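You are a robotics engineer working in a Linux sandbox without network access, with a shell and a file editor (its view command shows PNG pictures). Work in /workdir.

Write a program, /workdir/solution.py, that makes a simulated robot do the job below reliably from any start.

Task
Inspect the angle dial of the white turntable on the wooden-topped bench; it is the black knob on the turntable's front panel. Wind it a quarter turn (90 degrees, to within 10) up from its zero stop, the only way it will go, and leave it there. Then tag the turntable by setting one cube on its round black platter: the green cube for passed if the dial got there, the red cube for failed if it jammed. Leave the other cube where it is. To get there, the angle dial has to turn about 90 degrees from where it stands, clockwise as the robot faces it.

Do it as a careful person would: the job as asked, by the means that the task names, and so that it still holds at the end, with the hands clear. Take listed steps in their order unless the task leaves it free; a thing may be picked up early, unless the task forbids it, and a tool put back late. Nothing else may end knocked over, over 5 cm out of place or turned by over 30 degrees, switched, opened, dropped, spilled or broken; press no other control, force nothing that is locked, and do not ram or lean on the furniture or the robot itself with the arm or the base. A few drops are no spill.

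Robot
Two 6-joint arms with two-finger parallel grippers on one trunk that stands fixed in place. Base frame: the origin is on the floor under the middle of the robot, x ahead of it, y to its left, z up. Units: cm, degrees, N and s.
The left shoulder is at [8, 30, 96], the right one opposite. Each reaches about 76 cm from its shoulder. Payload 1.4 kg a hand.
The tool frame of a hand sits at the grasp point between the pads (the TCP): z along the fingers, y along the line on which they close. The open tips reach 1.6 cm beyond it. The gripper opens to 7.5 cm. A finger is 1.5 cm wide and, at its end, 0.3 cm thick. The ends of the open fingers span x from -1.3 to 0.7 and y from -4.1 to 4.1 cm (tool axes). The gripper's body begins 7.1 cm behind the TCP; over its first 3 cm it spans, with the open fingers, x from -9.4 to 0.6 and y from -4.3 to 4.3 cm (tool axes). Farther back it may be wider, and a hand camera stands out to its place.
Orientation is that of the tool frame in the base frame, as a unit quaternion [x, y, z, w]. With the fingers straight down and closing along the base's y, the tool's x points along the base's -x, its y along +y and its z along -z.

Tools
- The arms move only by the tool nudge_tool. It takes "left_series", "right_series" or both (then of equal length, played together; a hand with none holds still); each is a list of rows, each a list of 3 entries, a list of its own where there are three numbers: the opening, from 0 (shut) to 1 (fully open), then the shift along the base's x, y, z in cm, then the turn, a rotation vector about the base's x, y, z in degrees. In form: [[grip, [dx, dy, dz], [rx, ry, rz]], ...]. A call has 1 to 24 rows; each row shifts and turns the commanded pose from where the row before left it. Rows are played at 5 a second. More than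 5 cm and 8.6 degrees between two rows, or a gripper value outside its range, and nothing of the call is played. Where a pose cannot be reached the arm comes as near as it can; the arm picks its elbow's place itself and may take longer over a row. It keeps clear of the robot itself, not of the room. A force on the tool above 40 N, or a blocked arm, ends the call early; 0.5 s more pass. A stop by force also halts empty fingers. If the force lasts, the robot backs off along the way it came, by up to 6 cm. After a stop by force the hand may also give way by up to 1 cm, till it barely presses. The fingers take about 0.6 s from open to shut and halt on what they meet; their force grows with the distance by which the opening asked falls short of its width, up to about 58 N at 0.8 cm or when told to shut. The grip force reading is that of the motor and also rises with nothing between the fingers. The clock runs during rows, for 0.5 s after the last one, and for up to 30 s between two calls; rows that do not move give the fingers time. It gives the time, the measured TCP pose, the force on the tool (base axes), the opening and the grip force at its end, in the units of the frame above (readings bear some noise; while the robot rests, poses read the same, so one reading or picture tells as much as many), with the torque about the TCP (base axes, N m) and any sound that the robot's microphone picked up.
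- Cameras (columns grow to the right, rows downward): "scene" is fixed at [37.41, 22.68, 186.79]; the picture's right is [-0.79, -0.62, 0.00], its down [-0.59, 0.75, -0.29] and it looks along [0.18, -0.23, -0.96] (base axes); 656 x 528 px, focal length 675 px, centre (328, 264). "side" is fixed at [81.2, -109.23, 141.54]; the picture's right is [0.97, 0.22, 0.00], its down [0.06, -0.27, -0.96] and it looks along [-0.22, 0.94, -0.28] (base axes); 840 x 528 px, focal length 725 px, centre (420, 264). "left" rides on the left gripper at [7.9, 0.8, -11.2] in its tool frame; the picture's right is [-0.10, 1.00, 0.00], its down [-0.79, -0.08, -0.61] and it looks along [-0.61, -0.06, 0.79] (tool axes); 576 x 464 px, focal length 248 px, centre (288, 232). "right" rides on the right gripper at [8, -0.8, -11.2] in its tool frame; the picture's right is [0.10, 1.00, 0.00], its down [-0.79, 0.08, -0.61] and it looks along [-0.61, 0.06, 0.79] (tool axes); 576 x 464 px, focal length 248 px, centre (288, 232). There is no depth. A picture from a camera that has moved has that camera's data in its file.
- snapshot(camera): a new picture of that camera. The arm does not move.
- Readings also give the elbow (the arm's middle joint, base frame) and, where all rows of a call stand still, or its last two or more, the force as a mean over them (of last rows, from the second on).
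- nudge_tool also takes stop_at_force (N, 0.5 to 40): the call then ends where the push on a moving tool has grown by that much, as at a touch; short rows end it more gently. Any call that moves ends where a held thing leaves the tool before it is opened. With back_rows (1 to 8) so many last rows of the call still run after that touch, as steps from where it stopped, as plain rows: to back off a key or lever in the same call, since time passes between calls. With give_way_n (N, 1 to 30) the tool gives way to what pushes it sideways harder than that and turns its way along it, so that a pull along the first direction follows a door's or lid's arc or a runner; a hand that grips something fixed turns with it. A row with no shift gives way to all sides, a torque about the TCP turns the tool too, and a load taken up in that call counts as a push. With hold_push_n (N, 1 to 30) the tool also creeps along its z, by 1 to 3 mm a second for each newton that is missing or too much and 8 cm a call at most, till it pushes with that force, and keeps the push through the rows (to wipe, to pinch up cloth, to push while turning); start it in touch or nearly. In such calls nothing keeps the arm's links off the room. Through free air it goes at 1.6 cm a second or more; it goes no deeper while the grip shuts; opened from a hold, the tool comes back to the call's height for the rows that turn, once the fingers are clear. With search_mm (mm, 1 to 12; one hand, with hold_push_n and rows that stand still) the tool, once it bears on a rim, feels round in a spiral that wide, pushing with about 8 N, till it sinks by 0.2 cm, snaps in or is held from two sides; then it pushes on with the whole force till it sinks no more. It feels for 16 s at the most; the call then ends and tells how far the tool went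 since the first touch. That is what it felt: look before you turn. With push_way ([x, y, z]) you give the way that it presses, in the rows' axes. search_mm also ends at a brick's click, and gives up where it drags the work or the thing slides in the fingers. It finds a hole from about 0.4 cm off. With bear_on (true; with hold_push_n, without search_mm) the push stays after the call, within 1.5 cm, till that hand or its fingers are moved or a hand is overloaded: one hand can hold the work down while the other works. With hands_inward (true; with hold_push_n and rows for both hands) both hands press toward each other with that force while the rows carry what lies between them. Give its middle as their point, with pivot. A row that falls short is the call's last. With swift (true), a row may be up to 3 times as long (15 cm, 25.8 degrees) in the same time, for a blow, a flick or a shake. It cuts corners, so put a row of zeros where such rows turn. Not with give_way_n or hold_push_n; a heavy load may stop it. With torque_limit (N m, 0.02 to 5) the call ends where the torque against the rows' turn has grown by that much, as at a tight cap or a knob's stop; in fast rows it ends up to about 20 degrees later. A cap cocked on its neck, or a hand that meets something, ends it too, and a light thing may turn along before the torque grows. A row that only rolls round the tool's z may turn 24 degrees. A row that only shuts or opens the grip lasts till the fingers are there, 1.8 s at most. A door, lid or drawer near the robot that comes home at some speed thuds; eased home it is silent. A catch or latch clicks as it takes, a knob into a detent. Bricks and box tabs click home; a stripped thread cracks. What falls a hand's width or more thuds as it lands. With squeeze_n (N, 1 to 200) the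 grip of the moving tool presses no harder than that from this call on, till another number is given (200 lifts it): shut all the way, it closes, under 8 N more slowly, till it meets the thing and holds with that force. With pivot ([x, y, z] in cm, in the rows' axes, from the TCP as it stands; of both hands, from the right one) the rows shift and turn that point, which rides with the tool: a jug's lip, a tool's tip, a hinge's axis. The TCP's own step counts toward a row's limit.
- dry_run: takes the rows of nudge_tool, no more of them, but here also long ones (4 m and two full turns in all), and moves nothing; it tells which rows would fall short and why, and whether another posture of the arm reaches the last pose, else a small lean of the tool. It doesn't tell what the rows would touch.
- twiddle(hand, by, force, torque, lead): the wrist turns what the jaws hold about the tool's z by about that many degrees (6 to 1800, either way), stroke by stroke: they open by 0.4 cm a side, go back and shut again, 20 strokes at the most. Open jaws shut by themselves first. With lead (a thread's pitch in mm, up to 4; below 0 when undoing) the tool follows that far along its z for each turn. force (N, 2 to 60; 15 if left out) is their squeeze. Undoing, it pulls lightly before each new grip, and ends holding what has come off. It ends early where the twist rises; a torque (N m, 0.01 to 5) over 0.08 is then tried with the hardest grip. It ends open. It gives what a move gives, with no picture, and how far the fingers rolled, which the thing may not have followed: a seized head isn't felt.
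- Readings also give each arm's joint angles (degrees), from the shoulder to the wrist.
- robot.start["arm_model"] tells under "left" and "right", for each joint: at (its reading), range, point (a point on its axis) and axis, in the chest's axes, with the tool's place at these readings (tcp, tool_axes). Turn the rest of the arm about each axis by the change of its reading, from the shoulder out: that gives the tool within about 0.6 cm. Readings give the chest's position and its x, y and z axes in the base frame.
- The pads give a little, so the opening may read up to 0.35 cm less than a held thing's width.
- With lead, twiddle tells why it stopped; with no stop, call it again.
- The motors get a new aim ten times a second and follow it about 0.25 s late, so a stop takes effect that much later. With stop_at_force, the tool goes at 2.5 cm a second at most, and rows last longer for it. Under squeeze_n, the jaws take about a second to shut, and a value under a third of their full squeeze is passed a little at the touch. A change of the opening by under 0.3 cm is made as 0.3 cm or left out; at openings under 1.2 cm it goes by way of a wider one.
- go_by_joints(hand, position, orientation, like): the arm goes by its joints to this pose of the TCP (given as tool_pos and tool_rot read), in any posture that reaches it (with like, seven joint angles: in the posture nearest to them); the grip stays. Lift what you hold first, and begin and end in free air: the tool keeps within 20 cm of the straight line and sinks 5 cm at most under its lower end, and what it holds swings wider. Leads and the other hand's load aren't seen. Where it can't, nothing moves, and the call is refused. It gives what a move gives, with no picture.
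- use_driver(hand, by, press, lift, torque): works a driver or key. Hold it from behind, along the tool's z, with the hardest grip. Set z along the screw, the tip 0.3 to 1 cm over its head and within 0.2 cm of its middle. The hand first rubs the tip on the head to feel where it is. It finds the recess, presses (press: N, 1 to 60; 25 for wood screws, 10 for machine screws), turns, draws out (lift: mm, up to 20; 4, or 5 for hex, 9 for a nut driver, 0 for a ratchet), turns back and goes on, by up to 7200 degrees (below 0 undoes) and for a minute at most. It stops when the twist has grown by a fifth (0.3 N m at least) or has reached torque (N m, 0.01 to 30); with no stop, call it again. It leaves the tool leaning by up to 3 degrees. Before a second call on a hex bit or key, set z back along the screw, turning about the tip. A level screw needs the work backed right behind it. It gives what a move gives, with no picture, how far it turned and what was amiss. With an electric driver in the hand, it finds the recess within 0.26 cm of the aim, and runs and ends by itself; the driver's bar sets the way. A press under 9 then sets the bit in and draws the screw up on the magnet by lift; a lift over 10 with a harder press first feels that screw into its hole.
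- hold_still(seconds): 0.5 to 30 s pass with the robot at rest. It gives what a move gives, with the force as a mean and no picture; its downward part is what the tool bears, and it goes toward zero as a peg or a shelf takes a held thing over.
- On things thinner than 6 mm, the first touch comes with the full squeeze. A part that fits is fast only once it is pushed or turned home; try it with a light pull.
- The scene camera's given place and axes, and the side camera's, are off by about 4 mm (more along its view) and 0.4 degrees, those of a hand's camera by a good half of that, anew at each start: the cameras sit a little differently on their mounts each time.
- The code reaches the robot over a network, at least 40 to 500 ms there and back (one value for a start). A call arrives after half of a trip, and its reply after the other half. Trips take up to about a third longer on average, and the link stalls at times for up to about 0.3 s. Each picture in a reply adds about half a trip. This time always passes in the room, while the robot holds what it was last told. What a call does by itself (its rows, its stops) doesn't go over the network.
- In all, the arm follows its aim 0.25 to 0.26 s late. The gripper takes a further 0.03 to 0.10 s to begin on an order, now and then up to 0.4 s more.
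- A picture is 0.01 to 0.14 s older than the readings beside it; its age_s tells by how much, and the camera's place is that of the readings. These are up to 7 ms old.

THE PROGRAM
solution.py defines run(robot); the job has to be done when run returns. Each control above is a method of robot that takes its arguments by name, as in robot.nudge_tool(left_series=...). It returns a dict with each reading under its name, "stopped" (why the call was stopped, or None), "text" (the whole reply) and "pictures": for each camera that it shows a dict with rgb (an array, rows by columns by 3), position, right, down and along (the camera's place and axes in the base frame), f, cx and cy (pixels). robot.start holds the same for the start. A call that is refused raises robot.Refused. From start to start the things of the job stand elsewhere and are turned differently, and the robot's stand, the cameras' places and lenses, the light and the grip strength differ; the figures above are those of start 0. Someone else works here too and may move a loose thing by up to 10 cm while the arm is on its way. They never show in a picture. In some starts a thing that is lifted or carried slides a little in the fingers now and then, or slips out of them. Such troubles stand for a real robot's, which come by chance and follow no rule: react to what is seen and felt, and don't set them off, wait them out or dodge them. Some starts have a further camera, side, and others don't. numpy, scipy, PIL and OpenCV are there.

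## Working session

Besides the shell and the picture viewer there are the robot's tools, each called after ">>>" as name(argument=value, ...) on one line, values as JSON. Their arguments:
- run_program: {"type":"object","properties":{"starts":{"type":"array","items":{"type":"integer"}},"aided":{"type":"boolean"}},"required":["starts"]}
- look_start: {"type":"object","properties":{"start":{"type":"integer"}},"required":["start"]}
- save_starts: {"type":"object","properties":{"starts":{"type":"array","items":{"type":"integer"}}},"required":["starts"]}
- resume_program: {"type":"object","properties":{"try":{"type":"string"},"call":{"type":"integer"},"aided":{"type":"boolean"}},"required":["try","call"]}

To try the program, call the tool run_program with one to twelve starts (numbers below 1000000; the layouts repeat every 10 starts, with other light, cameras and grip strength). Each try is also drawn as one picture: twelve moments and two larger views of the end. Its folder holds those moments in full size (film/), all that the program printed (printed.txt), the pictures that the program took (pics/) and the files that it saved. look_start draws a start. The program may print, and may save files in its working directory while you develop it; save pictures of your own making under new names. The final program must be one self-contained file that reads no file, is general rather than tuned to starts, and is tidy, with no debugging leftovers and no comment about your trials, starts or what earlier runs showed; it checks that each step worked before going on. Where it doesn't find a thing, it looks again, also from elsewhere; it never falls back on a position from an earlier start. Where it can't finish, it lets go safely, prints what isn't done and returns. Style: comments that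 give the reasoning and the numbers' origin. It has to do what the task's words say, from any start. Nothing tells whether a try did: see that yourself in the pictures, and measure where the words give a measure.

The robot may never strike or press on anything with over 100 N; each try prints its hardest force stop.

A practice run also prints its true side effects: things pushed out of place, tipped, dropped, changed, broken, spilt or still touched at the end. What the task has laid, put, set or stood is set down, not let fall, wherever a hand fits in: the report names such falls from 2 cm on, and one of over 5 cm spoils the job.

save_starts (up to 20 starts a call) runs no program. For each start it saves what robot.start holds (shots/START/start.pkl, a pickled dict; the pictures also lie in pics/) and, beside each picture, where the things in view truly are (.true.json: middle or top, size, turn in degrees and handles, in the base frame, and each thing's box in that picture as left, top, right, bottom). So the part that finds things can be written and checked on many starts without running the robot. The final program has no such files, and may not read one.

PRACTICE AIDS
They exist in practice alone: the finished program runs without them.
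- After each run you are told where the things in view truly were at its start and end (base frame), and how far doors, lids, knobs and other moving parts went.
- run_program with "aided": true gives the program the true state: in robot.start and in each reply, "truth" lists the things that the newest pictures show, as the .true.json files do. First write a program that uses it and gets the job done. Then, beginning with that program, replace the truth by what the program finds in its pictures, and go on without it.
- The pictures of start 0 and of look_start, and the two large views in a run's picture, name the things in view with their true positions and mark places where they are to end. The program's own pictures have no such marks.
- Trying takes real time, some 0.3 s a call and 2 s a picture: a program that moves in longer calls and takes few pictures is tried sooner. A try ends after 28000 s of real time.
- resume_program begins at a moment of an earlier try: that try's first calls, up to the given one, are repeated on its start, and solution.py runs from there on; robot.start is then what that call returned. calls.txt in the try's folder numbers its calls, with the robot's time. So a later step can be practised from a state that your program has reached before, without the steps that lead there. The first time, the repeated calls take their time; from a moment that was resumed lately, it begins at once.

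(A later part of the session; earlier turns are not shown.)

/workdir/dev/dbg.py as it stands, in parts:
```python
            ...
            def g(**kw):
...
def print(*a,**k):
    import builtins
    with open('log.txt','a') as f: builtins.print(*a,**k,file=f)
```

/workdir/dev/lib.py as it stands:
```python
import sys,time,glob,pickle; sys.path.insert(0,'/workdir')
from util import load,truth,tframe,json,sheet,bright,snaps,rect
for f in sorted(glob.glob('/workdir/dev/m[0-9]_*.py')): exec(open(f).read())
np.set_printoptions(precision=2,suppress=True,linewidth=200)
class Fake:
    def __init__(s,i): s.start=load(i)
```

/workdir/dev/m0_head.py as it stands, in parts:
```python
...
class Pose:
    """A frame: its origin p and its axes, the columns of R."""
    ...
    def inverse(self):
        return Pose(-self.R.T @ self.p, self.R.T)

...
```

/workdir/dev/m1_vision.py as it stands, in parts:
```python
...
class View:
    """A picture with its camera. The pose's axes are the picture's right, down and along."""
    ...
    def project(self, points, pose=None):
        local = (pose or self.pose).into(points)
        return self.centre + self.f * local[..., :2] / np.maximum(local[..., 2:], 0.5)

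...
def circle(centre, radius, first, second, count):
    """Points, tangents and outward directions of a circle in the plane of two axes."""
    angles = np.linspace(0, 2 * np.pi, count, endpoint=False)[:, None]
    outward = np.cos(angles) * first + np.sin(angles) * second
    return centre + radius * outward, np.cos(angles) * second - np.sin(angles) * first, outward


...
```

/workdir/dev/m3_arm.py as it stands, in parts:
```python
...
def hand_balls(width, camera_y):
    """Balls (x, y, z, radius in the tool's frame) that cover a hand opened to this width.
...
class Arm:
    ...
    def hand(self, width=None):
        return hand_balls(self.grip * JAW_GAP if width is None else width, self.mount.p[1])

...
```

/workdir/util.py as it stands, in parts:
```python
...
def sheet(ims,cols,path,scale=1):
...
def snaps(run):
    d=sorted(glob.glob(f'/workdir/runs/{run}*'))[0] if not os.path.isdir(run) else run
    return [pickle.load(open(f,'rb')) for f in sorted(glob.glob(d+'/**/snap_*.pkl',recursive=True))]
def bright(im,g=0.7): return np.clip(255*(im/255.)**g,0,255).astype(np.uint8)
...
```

>>> run_program(starts=[2,3,4,5,6], aided=true)

```text
start 2: the program ran to its end; ended at 35 s after 36 calls; force stops 0; side effects: none; picture: runs/007_start2/film.png
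truly, at the start (base frame, cm): angle dial middle [50.0, 8.8, 93.1], turned to -0.0 degrees (shut 0.0, open 120.0); cube middle [56.4, -17.9, 92.5], turned 159.0 degrees; turntable top top [64.8, 1.0, 98.3], turned -180.0 degrees; cube middle [52.0, -27.0, 92.5], turned -180.0 degrees; battery pack middle [52.8, -37.0, 94.0], turned -87.0 degrees; turntable start button middle [51.3, -7.7, 93.8], slid to -0.0 (shut 0.0, open 0.2); battery charger middle [67.8, -35.0, 92.1], turned -90.0 degrees; force probe middle [69.2, 35.0, 113.0], slid to -0.0 (shut 0.0, open 10.0); force gauge switch middle [62.8, 37.2, 119.6], turned to -18.0 degrees (shut -18.0, open 18.0); zero button middle [63.8, 32.9, 119.9], slid to -0.0 (shut 0.0, open 0.2); turntable platter middle [64.8, 1.0, 97.8], turned to 0.0 degrees (shut 0.0, open 360.0); left instrument bench drawer middle [64.4, -7.1, 77.7], slid to 0.0 (shut 0.0, open 41.5)
truly, at the end (base frame, cm): angle dial middle [50.0, 8.8, 93.1], turned to 89.5 degrees (shut 0.0, open 120.0); cube middle [56.4, -17.9, 92.5], turned 159.0 degrees; turntable top top [64.8, 1.0, 98.3], turned -180.0 degrees; turntable start button middle [51.3, -7.7, 93.8], slid to -0.0 (shut 0.0, open 0.2); turntable platter middle [64.8, 1.0, 97.8], turned to 0.0 degrees (shut 0.0, open 360.0); cube middle [52.0, -27.0, 92.5], turned -180.0 degrees; battery pack middle [52.8, -37.0, 94.0], turned -87.0 degrees; left instrument bench drawer middle [64.4, -7.1, 77.7], slid to 0.0 (shut 0.0, open 41.5); battery charger middle [67.8, -35.0, 92.1], turned -90.0 degrees; zero button middle [63.8, 32.9, 119.9], slid to -0.0 (shut 0.0, open 0.2); force probe middle [69.2, 35.0, 113.0], slid to -0.0 (shut 0.0, open 10.0); force gauge switch middle [62.8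, 37.2, 119.6], turned to -18.0 degrees (shut -18.0, open 18.0)
truly, parts that move: angle dial turns from 0 (shut) to 120 (open) degrees: -0 at the start, -0 to 89.5 on the way, 89.5 at the end; turntable start button slides from 0 (shut) to 2 (open) mm: -0 at the start, -0 to -0 on the way, -0 at the end; force probe slides from 0 (shut) to 100 (open) mm: -0 at the start, -0 to -0 on the way, -0 at the end; force gauge switch turns from -18 (shut) to 18 (open) degrees: -18 at the start, -18 to -18 on the way, -18 at the end; zero button slides from 0 (shut) to 2 (open) mm: -0 at the start, -0 to -0 on the way, -0 at the end; turntable platter turns from 0 (shut) to 360 (open) degrees: 0 at the start, 0 to 0 on the way, 0 at the end; left instrument bench drawer slides from 0 (shut) to 415 (open) mm: 0 at the start, 0 to 0 on the way, 0 at the end; press lever turns from 0 (shut) to 90 (open) degrees: -0 at the start, -0 to -0 on the way, -0 at the end

start 3: the program ran to its end; ended at 31 s after 34 calls; force stops 0; side effects: none; picture: runs/007_start3/film.png
truly, at the start (base frame, cm): angle dial middle [60.0, 13.8, 93.1], turned to -0.0 degrees (shut 0.0, open 120.0); cube middle [62.3, -16.3, 92.5], turned 100.0 degrees; turntable top top [74.8, 6.0, 98.3], turned -180.0 degrees; cube middle [58.8, -26.0, 92.5], turned -180.0 degrees; battery pack middle [59.6, -36.0, 94.0], turned -87.0 degrees; turntable start button middle [61.3, -2.7, 93.8], slid to -0.0 (shut 0.0, open 0.2); battery charger middle [77.8, -30.0, 92.1], turned -90.0 degrees; kitchen scale middle [72.8, -57.0, 90.9], turned -88.0 degrees; turntable platter middle [74.8, 6.0, 97.8], turned to 0.0 degrees (shut 0.0, open 360.0)
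truly, at the end (base frame, cm): angle dial middle [60.0, 13.8, 93.1], turned to 91.8 degrees (shut 0.0, open 120.0); cube middle [62.3, -16.3, 92.5], turned 100.0 degrees; turntable top top [74.8, 6.0, 98.3], turned -180.0 degrees; turntable start button middle [61.3, -2.7, 93.8], slid to -0.0 (shut 0.0, open 0.2); cube middle [58.8, -26.0, 92.5], turned -180.0 degrees; turntable platter middle [74.8, 6.0, 97.8], turned to 0.0 degrees (shut 0.0, open 360.0); battery pack middle [59.6, -36.0, 94.0], turned -87.0 degrees; left instrument bench drawer middle [74.4, -2.1, 77.7], slid to 0.0 (shut 0.0, open 41.5); battery charger middle [77.8, -30.0, 92.1], turned -90.0 degrees; zero button middle [73.8, 37.9, 119.9], slid to -0.0 (shut 0.0, open 0.2); force probe middle [79.2, 40.0, 113.0], slid to -0.0 (shut 0.0, open 10.0); force gauge switch middle [72.8, 42.2, 119.6], turned to -18.0 degrees (shut -18.0, open 18.0); kitchen scale middle [72.8, -57.0, 90.9], turned -88.0 degrees
truly, parts that move: angle dial turns from 0 (shut) to 120 (open) degrees: -0 at the start, -0 to 91.8 on the way, 91.8 at the end; turntable start button slides from 0 (shut) to 2 (open) mm: -0 at the start, -0 to -0 on the way, -0 at the end; turntable platter turns from 0 (shut) to 360 (open) degrees: 0 at the start, 0 to 0 on the way, 0 at the end; left instrument bench drawer slides from 0 (shut) to 415 (open) mm: 0 at the start, 0 to 0 on the way, 0 at the end; zero button slides from 0 (shut) to 2 (open) mm: -0 at the start, -0 to -0 on the way, -0 at the end; force probe slides from 0 (shut) to 100 (open) mm: -0 at the start, -0 to -0 on the way, -0 at the end; force gauge switch turns from -18 (shut) to 18 (open) degrees: -18 at the start, -18 to -18 on the way, -18 at the end; press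 lever turns from 0 (shut) to 90 (open) degrees: -0 at the start, -0 to -0 on the way, -0 at the end

start 4: the program ran to its end; ended at 40 s after 35 calls; force stops 0; side effects: none; picture: runs/007_start4/film.png
truly, at the start (base frame, cm): angle dial middle [50.0, 8.8, 93.1], turned to -0.0 degrees (shut 0.0, open 120.0); cube middle [56.4, -20.2, 92.5], turned 128.0 degrees; turntable top top [64.8, 1.0, 98.3], turned -180.0 degrees; cube middle [52.0, -27.7, 92.5], turned -180.0 degrees; battery pack middle [52.8, -37.7, 94.0], turned -87.0 degrees; turntable start button middle [51.3, -7.7, 93.8], slid to -0.0 (shut 0.0, open 0.2); battery charger middle [67.8, -35.0, 92.1], turned -90.0 degrees; force probe middle [69.2, 35.0, 113.0], slid to -0.0 (shut 0.0, open 10.0); force gauge switch middle [62.8, 37.2, 119.6], turned to -18.0 degrees (shut -18.0, open 18.0); zero button middle [63.8, 32.9, 119.9], slid to -0.0 (shut 0.0, open 0.2); turntable platter middle [64.8, 1.0, 97.8], turned to 0.0 degrees (shut 0.0, open 360.0); left instrument bench drawer middle [64.4, -7.1, 77.7], slid to 0.0 (shut 0.0, open 41.5)
truly, at the end (base frame, cm): angle dial middle [50.0, 8.8, 93.1], turned to 93.0 degrees (shut 0.0, open 120.0); cube middle [56.4, -20.2, 92.5], turned 128.0 degrees; turntable top top [64.8, 1.0, 98.3], turned -180.0 degrees; turntable start button middle [51.3, -7.7, 93.8], slid to -0.0 (shut 0.0, open 0.2); turntable platter middle [64.8, 1.0, 97.8], turned to 0.0 degrees (shut 0.0, open 360.0); cube middle [52.0, -27.7, 92.5], turned -180.0 degrees; battery pack middle [52.8, -37.7, 94.0], turned -87.0 degrees; left instrument bench drawer middle [64.4, -7.1, 77.7], slid to 0.0 (shut 0.0, open 41.5); battery charger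 middle [67.8, -35.0, 92.1], turned -90.0 degrees; zero button middle [63.8, 32.9, 119.9], slid to -0.0 (shut 0.0, open 0.2); force probe middle [69.2, 35.0, 113.0], slid to -0.0 (shut 0.0, open 10.0); force gauge switch middle [62.8, 37.2, 119.6], turned to -18.0 degrees (shut -18.0, open 18.0)
truly, parts that move: angle dial turns from 0 (shut) to 120 (open) degrees: -0 at the start, -0 to 93 on the way, 93 at the end; turntable start button slides from 0 (shut) to 2 (open) mm: -0 at the start, -0 to -0 on the way, -0 at the end; force probe slides from 0 (shut) to 100 (open) mm: -0 at the start, -0 to -0 on the way, -0 at the end; force gauge switch turns from -18 (shut) to 18 (open) degrees: -18 at the start, -18 to -18 on the way, -18 at the end; zero button slides from 0 (shut) to 2 (open) mm: -0 at the start, -0 to -0 on the way, -0 at the end; turntable platter turns from 0 (shut) to 360 (open) degrees: 0 at the start, 0 to 0 on the way, 0 at the end; left instrument bench drawer slides from 0 (shut) to 415 (open) mm: 0 at the start, 0 to 0 on the way, 0 at the end

start 5: the program crashed; ended at 25 s after 19 calls; force stops 0; side effects: turntable dial is still touched; picture: runs/007_start5/film.png
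truly, at the start (base frame, cm): angle dial middle [48.6, -29.1, 93.1], turned to -0.0 degrees (shut 0.0, open 120.0); cube middle [34.2, -54.0, 92.5], turned -82.0 degrees; turntable top top [53.6, -45.1, 98.3], turned 135.0 degrees; turntable start button middle [37.9, -41.7, 93.8], slid to -0.0 (shut 0.0, open 0.2); left instrument bench drawer middle [47.6, -50.6, 77.7], slid to 0.0 (shut 0.0, open 41.5); cube middle [19.4, -56.2, 92.5], turned 135.0 degrees; turntable platter middle [53.6, -45.1, 97.8], turned to 0.0 degrees (shut 0.0, open 360.0); battery pack middle [12.9, -63.9, 94.0], turned -132.0 degrees; battery charger middle [30.3, -72.7, 92.1], turned -135.0 degrees
truly, at the end (base frame, cm): angle dial middle [48.6, -29.1, 93.1], turned to 14.9 degrees (shut 0.0, open 120.0); cube middle [34.2, -54.0, 92.5], turned -82.0 degrees; turntable top top [53.6, -45.1, 98.3], turned 135.0 degrees; turntable start button middle [37.9, -41.7, 93.8], slid to -0.0 (shut 0.0, open 0.2); turntable platter middle [53.6, -45.1, 97.8], turned to 0.0 degrees (shut 0.0, open 360.0); left instrument bench drawer middle [47.6, -50.6, 77.7], slid to 0.0 (shut 0.0, open 41.5); cube middle [19.4, -56.2, 92.5], turned 135.0 degrees; battery pack middle [12.9, -63.9, 94.0], turned -132.0 degrees; force probe middle [80.8, -24.2, 113.0], slid to -0.0 (shut 0.0, open 10.0); zero button middle [75.4, -21.8, 119.9], slid to -0.0 (shut 0.0, open 0.2); force gauge switch middle [77.9, -18.1, 119.6], turned to -18.0 degrees (shut -18.0, open 18.0); battery charger middle [30.3, -72.7, 92.1], turned -135.0 degrees; turntable cord middle [56.5, -69.8, 90.9]; press lever middle [76.2, -29.9, 128.8], turned to -0.0 degrees (shut 0.0, open 90.0)
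truly, parts that move: angle dial turns from 0 (shut) to 120 (open) degrees: -0 at the start, -0 to 14.9 on the way, 14.9 at the end; turntable start button slides from 0 (shut) to 2 (open) mm: -0 at the start, -0 to -0 on the way, -0 at the end; left instrument bench drawer slides from 0 (shut) to 415 (open) mm: 0 at the start, 0 to 0 on the way, 0 at the end; turntable platter turns from 0 (shut) to 360 (open) degrees: 0 at the start, 0 to 0 on the way, 0 at the end; force probe slides from 0 (shut) to 100 (open) mm: -0 at the start, -0 to -0 on the way, -0 at the end; force gauge switch turns from -18 (shut) to 18 (open) degrees: -18 at the start, -18 to -18 on the way, -18 at the end; press lever turns from 0 (shut) to 90 (open) degrees: -0 at the start, -0 to -0 on the way, -0 at the end; zero button slides from 0 (shut) to 2 (open) mm: -0 at the start, -0 to -0 on the way, -0 at the end
Traceback (most recent call last):
  File "solution.py", line 739, in run
    arm.follow([dial_pose(table,r) for r in np.linspace(r0,r0+15,5)[1:]]); g=dial_pose(table,r0+15); look('turn',g)
    ~~~~~~~~~~^^^^^^^^^^^^^^^^^^^^^^^^^^^^^^^^^^^^^^^^^^^^^^^^^^^^^^^^^^^
  File "solution.py", line 614, in follow
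    return self.play([pose.nudged(-self.error).nudged(share * lead) for pose, share in zip(poses, shares)],
           ~~~~~~~~~^^^^^^^^^^^^^^^^^^^^^^^^^^^^^^^^^^^^^^^^^^^^^^^^^^^^^^^^^^^^^^^^^^^^^^^^^^^^^^^^^^^^^^^
  File "solution.py", line 599, in play
    self.take(self.robot.nudge_tool(**{f"{self.side}_series": rows}, **options))
              ~~~~~~~~~~~~~~~~~~~~~^^^^^^^^^^^^^^^^^^^^^^^^^^^^^^^^^^^^^^^^^^^^
  File "solution.py", line 688, in g
    r=f(**kw)
Refused: row 1 steps farther than a row can; nothing moved

start 6: the program ran to its end; ended at 36 s after 36 calls; force stops 0; side effects: none; picture: runs/007_start6/film.png
truly, at the start (base frame, cm): angle dial middle [60.0, 3.8, 93.1], turned to -0.0 degrees (shut 0.0, open 120.0); cube middle [64.8, -26.1, 92.5], turned -20.0 degrees; turntable top top [74.8, -4.0, 98.3], turned -180.0 degrees; cube middle [62.0, -41.9, 92.5], turned -180.0 degrees; turntable start button middle [61.3, -12.7, 93.8], slid to -0.0 (shut 0.0, open 0.2); battery pack middle [62.8, -51.9, 94.0], turned -87.0 degrees; battery charger middle [77.8, -40.0, 92.1], turned -90.0 degrees; left instrument bench drawer middle [74.4, -12.1, 77.7], slid to 0.0 (shut 0.0, open 41.5)
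truly, at the end (base frame, cm): angle dial middle [60.0, 3.8, 93.1], turned to 90.0 degrees (shut 0.0, open 120.0); cube middle [64.8, -26.1, 92.5], turned -20.0 degrees; turntable top top [74.8, -4.0, 98.3], turned -180.0 degrees; turntable start button middle [61.3, -12.7, 93.8], slid to -0.0 (shut 0.0, open 0.2); turntable platter middle [74.8, -4.0, 97.8], turned to 0.0 degrees (shut 0.0, open 360.0); cube middle [62.0, -41.9, 92.5], turned -180.0 degrees; left instrument bench drawer middle [74.4, -12.1, 77.7], slid to 0.0 (shut 0.0, open 41.5); battery pack middle [62.8, -51.9, 94.0], turned -87.0 degrees; battery charger middle [77.8, -40.0, 92.1], turned -90.0 degrees; zero button middle [73.8, 27.9, 119.9], slid to -0.0 (shut 0.0, open 0.2); force probe middle [79.2, 30.0, 113.0], slid to -0.0 (shut 0.0, open 10.0); force gauge switch middle [72.8, 32.2, 119.6], turned to -18.0 degrees (shut -18.0, open 18.0)
truly, parts that move: angle dial turns from 0 (shut) to 120 (open) degrees: -0 at the start, -0 to 90 on the way, 90 at the end; turntable start button slides from 0 (shut) to 2 (open) mm: -0 at the start, -0 to -0 on the way, -0 at the end; left instrument bench drawer slides from 0 (shut) to 415 (open) mm: 0 at the start, 0 to 0 on the way, 0 at the end; turntable platter turns from 0 (shut) to 360 (open) degrees: 0 at the start, 0 to 0 on the way, 0 at the end; zero button slides from 0 (shut) to 2 (open) mm: -0 at the start, -0 to -0 on the way, -0 at the end; force probe slides from 0 (shut) to 100 (open) mm: -0 at the start, -0 to -0 on the way, -0 at the end; force gauge switch turns from -18 (shut) to 18 (open) degrees: -18 at the start, -18 to -18 on the way, -18 at the end
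```

```bash
cd /workdir; cat runs/007_start5/log.txt; grep -h first runs/007*/log.txt; grep -c LOST runs/007*/log.txt; python3 -c "
from util import *
S=snaps('runs/007_start5')
sheet([bright(s['rgb'])[::-1,::-1] for s in S[:6]],3,'v/a.png')
"
```

```text
first t 5.5 LOST [0. 0. 0. 0. 0. 0.] off [-0.14  0.56 -0.27] ptr None [-0.0] F [ 3.6 -5.2  0.7] Tx -0.04 7.5 0.1
pre t 8.2  [-0.99  0.01  1.41 -3.1  -4.11 -1.84] off [-0.91 -1.78 -1.1 ] ptr 0.2 [-0.0] F [ 1.8 -4.5  1.1] Tx 0.01 4.2 0.0
in t 14.3  [-1.17  0.18  1.31 -1.96 -2.89 -1.79] off [ 0.53  0.21 -0.06] ptr 2.2 [-0.0] F [ 5.4 -8.6 -2.6] Tx -0.06 4.2 0.0
shut t 20.1 LOST [-1.17  0.18  1.31 -1.96 -2.89 -1.79] off [-0.34 -0.21 -0.03] ptr None [0.1] F [ 1.8 -2.6 -0.5] Tx -0.12 2.8 9.9
turn t 22.3 LOST [-1.17  0.18  1.31 -1.96 -2.89 -1.79] off [3.39 0.24 0.18] ptr None [11.0] F [ 6.9 -7.9  0.4] Tx -0.53 2.8 9.5
turn t 23.9  [-1.06  0.33 -0.5   0.55 -1.32 -1.81] off [-0.54 -0.19 -0.01] ptr 16.6 [14.6] F [-5.2  8.6  1.5] Tx -0.52 2.8 10.1
first t 4.6 LOST [0. 0. 0. 0. 0. 0.] off [-0.36  0.01 -0.04] ptr None [-0.0] F [0.4 0.2 3.5] Tx 0.07 7.5 0.0
first t 4.2  [-0.76  0.1  -1.16  2.62  1.83  1.21] off [1.78 0.2  0.16] ptr 1.1 [-0.0] F [ 3.5 -1.4 -0.8] Tx 0.03 7.5 0.0
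first t 4.3  [-0.2   1.37 -2.63  4.6   2.96 -1.49] off [2.65 1.44 1.25] ptr 1.4 [-0.0] F [ 3.3 -2.5 -0.9] Tx -0.05 7.52 0.1
first t 5.5 LOST [0. 0. 0. 0. 0. 0.] off [-0.14  0.56 -0.27] ptr None [-0.0] F [ 3.6 -5.2  0.7] Tx -0.04 7.5 0.1
first t 4.7  [ 0.03  0.02 -0.13  2.34  1.39 -1.18] off [-0.46  0.2  -0.11] ptr 1.5 [-0.0] F [-0.9  0.6 -1.2] Tx -0.01 7.51 0.1
runs/007_start2/log.txt:13
runs/007_start3/log.txt:6
runs/007_start4/log.txt:0
runs/007_start5/log.txt:3
runs/007_start6/log.txt:2
```

View /workdir/v/a.png

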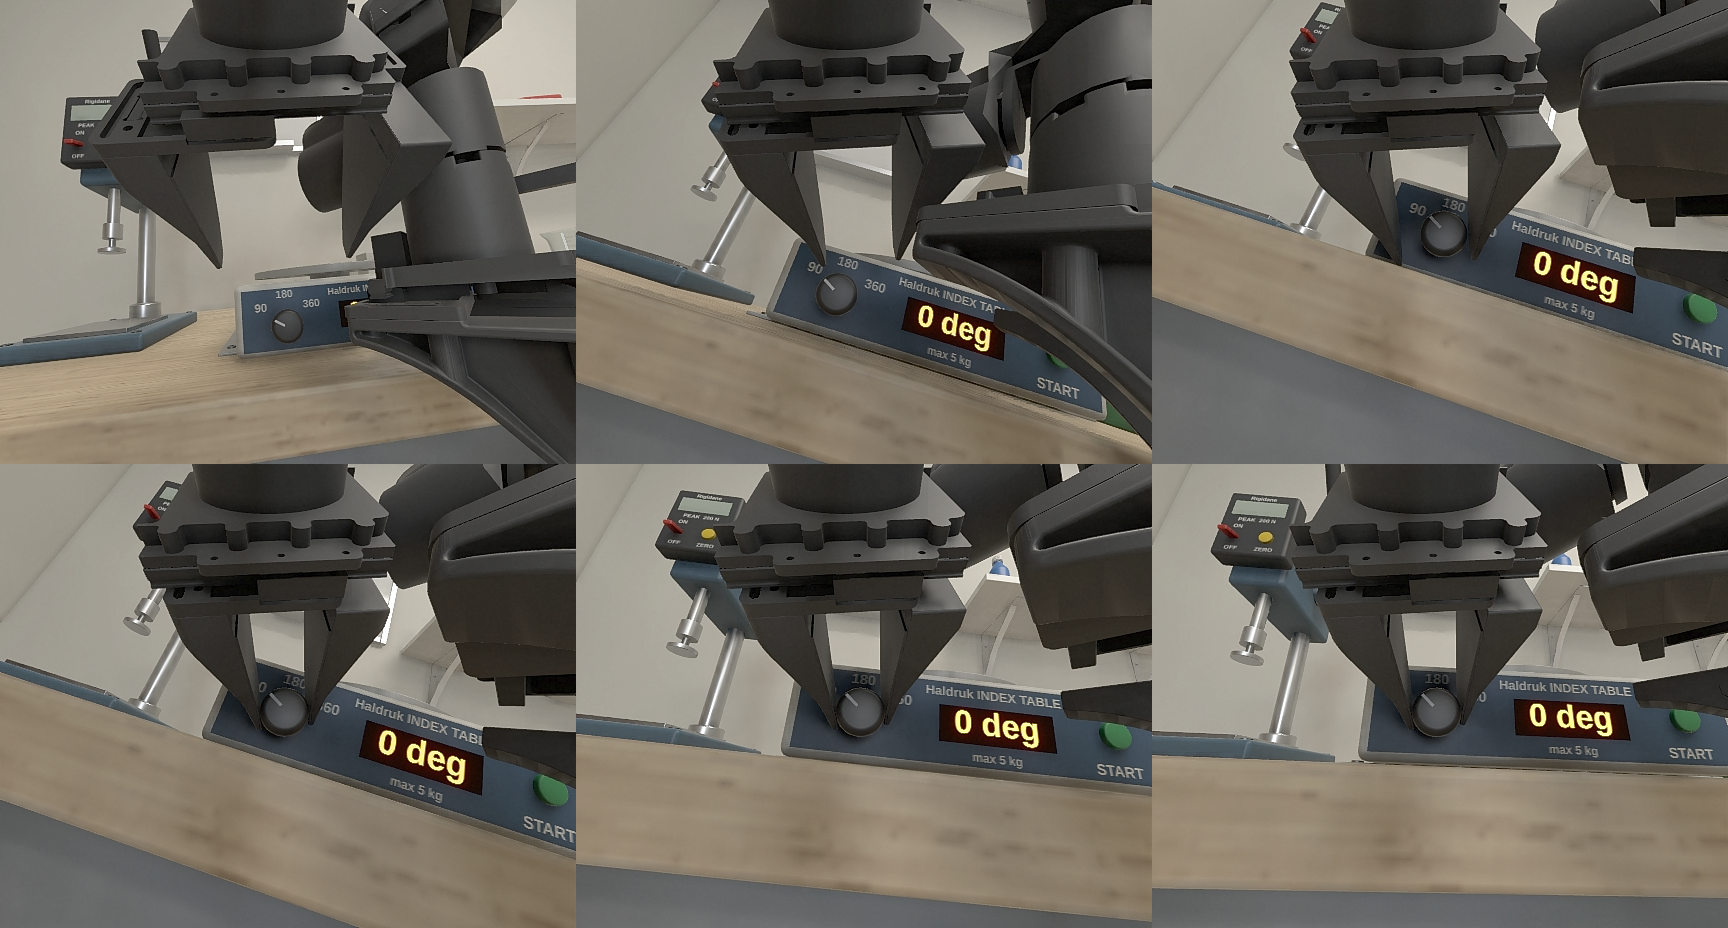

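```bash
cd /workdir; python3 -c "
from util import *
S=snaps('runs/007_start2');T=snaps('runs/007_start3')
sheet([s['rgb'][::-1,::-1] for s in (S[0],S[3],T[3])],3,'v/a.png')
for r in ('007_start2','007_start3','007_start4','007_start5','007_start6','006_start0','006_start1'):
    im=snaps('runs/'+r)[0]['rgb'][::-1,::-1].astype(float)
    print(r,np.median(im[335:345,245:330].reshape(-1,3),0),np.median(im[150:250,240:330].reshape(-1,3),0))
"
```

```text
007_start2 [72. 59. 47.] [158. 141. 125.]
007_start3 [114.  91.  67.] [121. 108.  93.]
007_start4 [116.  95.  69.] [119. 113. 100.]
007_start5 [27. 32. 38.] [149. 142. 127.]
007_start6 [102.  85.  67.] [124. 117. 111.]
006_start0 [83. 71. 56.] [130. 124. 117.]
006_start1 [126. 103.  80.] [144. 133. 122.]
```

View /workdir/v/a.png

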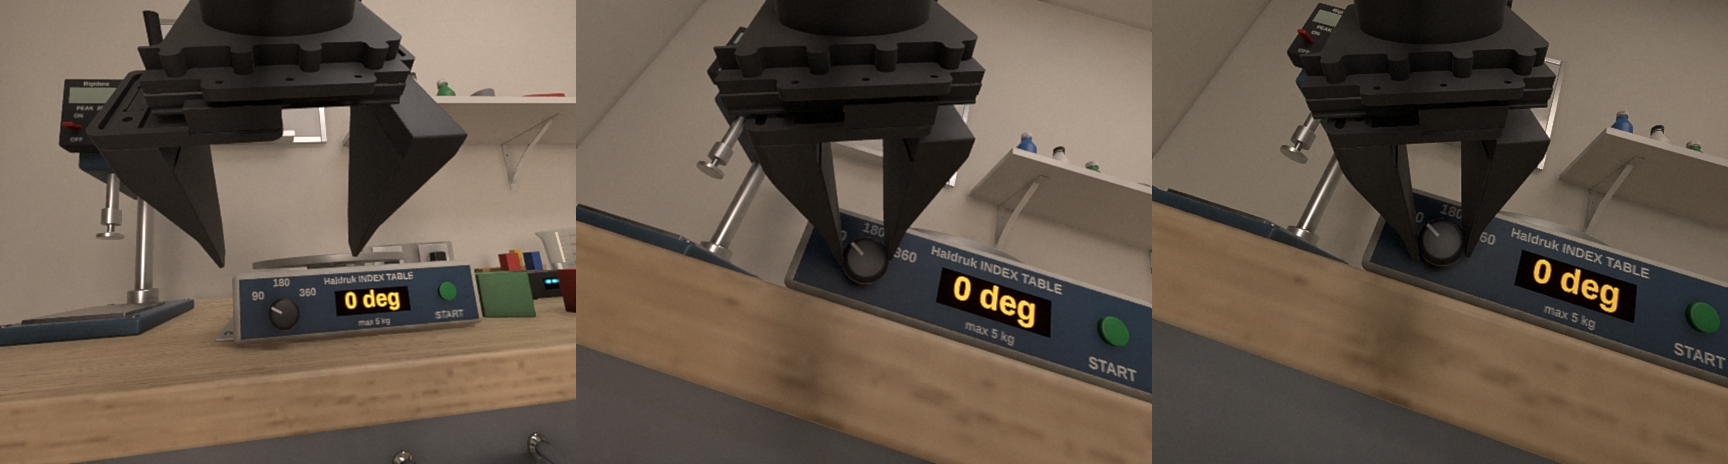

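```bash
cd /workdir; cat > dev/t4.py <<'E'
exec(open('/workdir/dev/lib.py').read())
for r in ('007_start2','007_start3','007_start4','007_start5','007_start6','006_start0','006_start1'):
    S=snaps('runs/'+r)
    out=[]
    for s in (S[0],S[3]):
        im=s['rgb'].astype(float); g=im[395:460,250:350].reshape(-1,3).mean(0)
        b=np.log((cv2.blur(im,(5,5))[...,2]+3)/(cv2.blur(im,(5,5))[...,0]+3))
        out+=[g,np.log(g[2]/g[0]).round(2),np.percentile(b,98).round(2)]
    print(r,*out)
# outline of the fingers from one clear picture
s=snaps('003')[2];v=View(s);hand=Pose(s['read']['left_tool_pos'],Rotation.from_quat(s['read']['left_tool_rot']).as_matrix())
mount=hand.inverse()@v.pose;print(mount.p)
a=cv2.resize(bright(s['rgb'])[170:360,110:510],None,fx=4,fy=4,interpolation=cv2.INTER_CUBIC)
for b in hand_balls(7.5,.8)[:42]:
    p=v.project(b[:3],mount);cv2.circle(a,tuple(np.int32((p-[110,170]+.5)*4)),3,(255,255,0),-1)
for x in(.65,):
  for z in(1.6,0,-2,-4,-5.7):
    for y in(-3.75,3.75):
        p=v.project([x,y,z],mount);cv2.circle(a,tuple(np.int32((p-[110,170]+.5)*4)),3,(255,0,0),-1)
sheet([a],1,'v/a.png')
E
python3 dev/t4.py
```

```text
007_start2 [26.77 22.84 19.98] -0.29 0.2 [22.98 19.34 16.57] -0.33 0.28
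007_start3 [22.12 19.23 16.47] -0.3 0.23 [22.04 19.1  16.19] -0.31 0.27
007_start4 [18.28 16.69 14.2 ] -0.25 0.27 [17.59 16.13 13.61] -0.26 0.32
007_start5 [23.99 23.45 21.92] -0.09 0.29 [21.64 21.11 19.6 ] -0.1 0.37
007_start6 [15.94 15.04 14.82] -0.07 0.41 [15.03 14.19 13.79] -0.09 0.46
006_start0 [18.89 18.1  17.58] -0.07 0.44 [18.57 17.81 17.24] -0.07 0.45
006_start1 [24.68 22.3  20.52] -0.18 0.31 [22.08 19.92 18.09] -0.2 0.33
[  7.98   0.73 -11.18]
```

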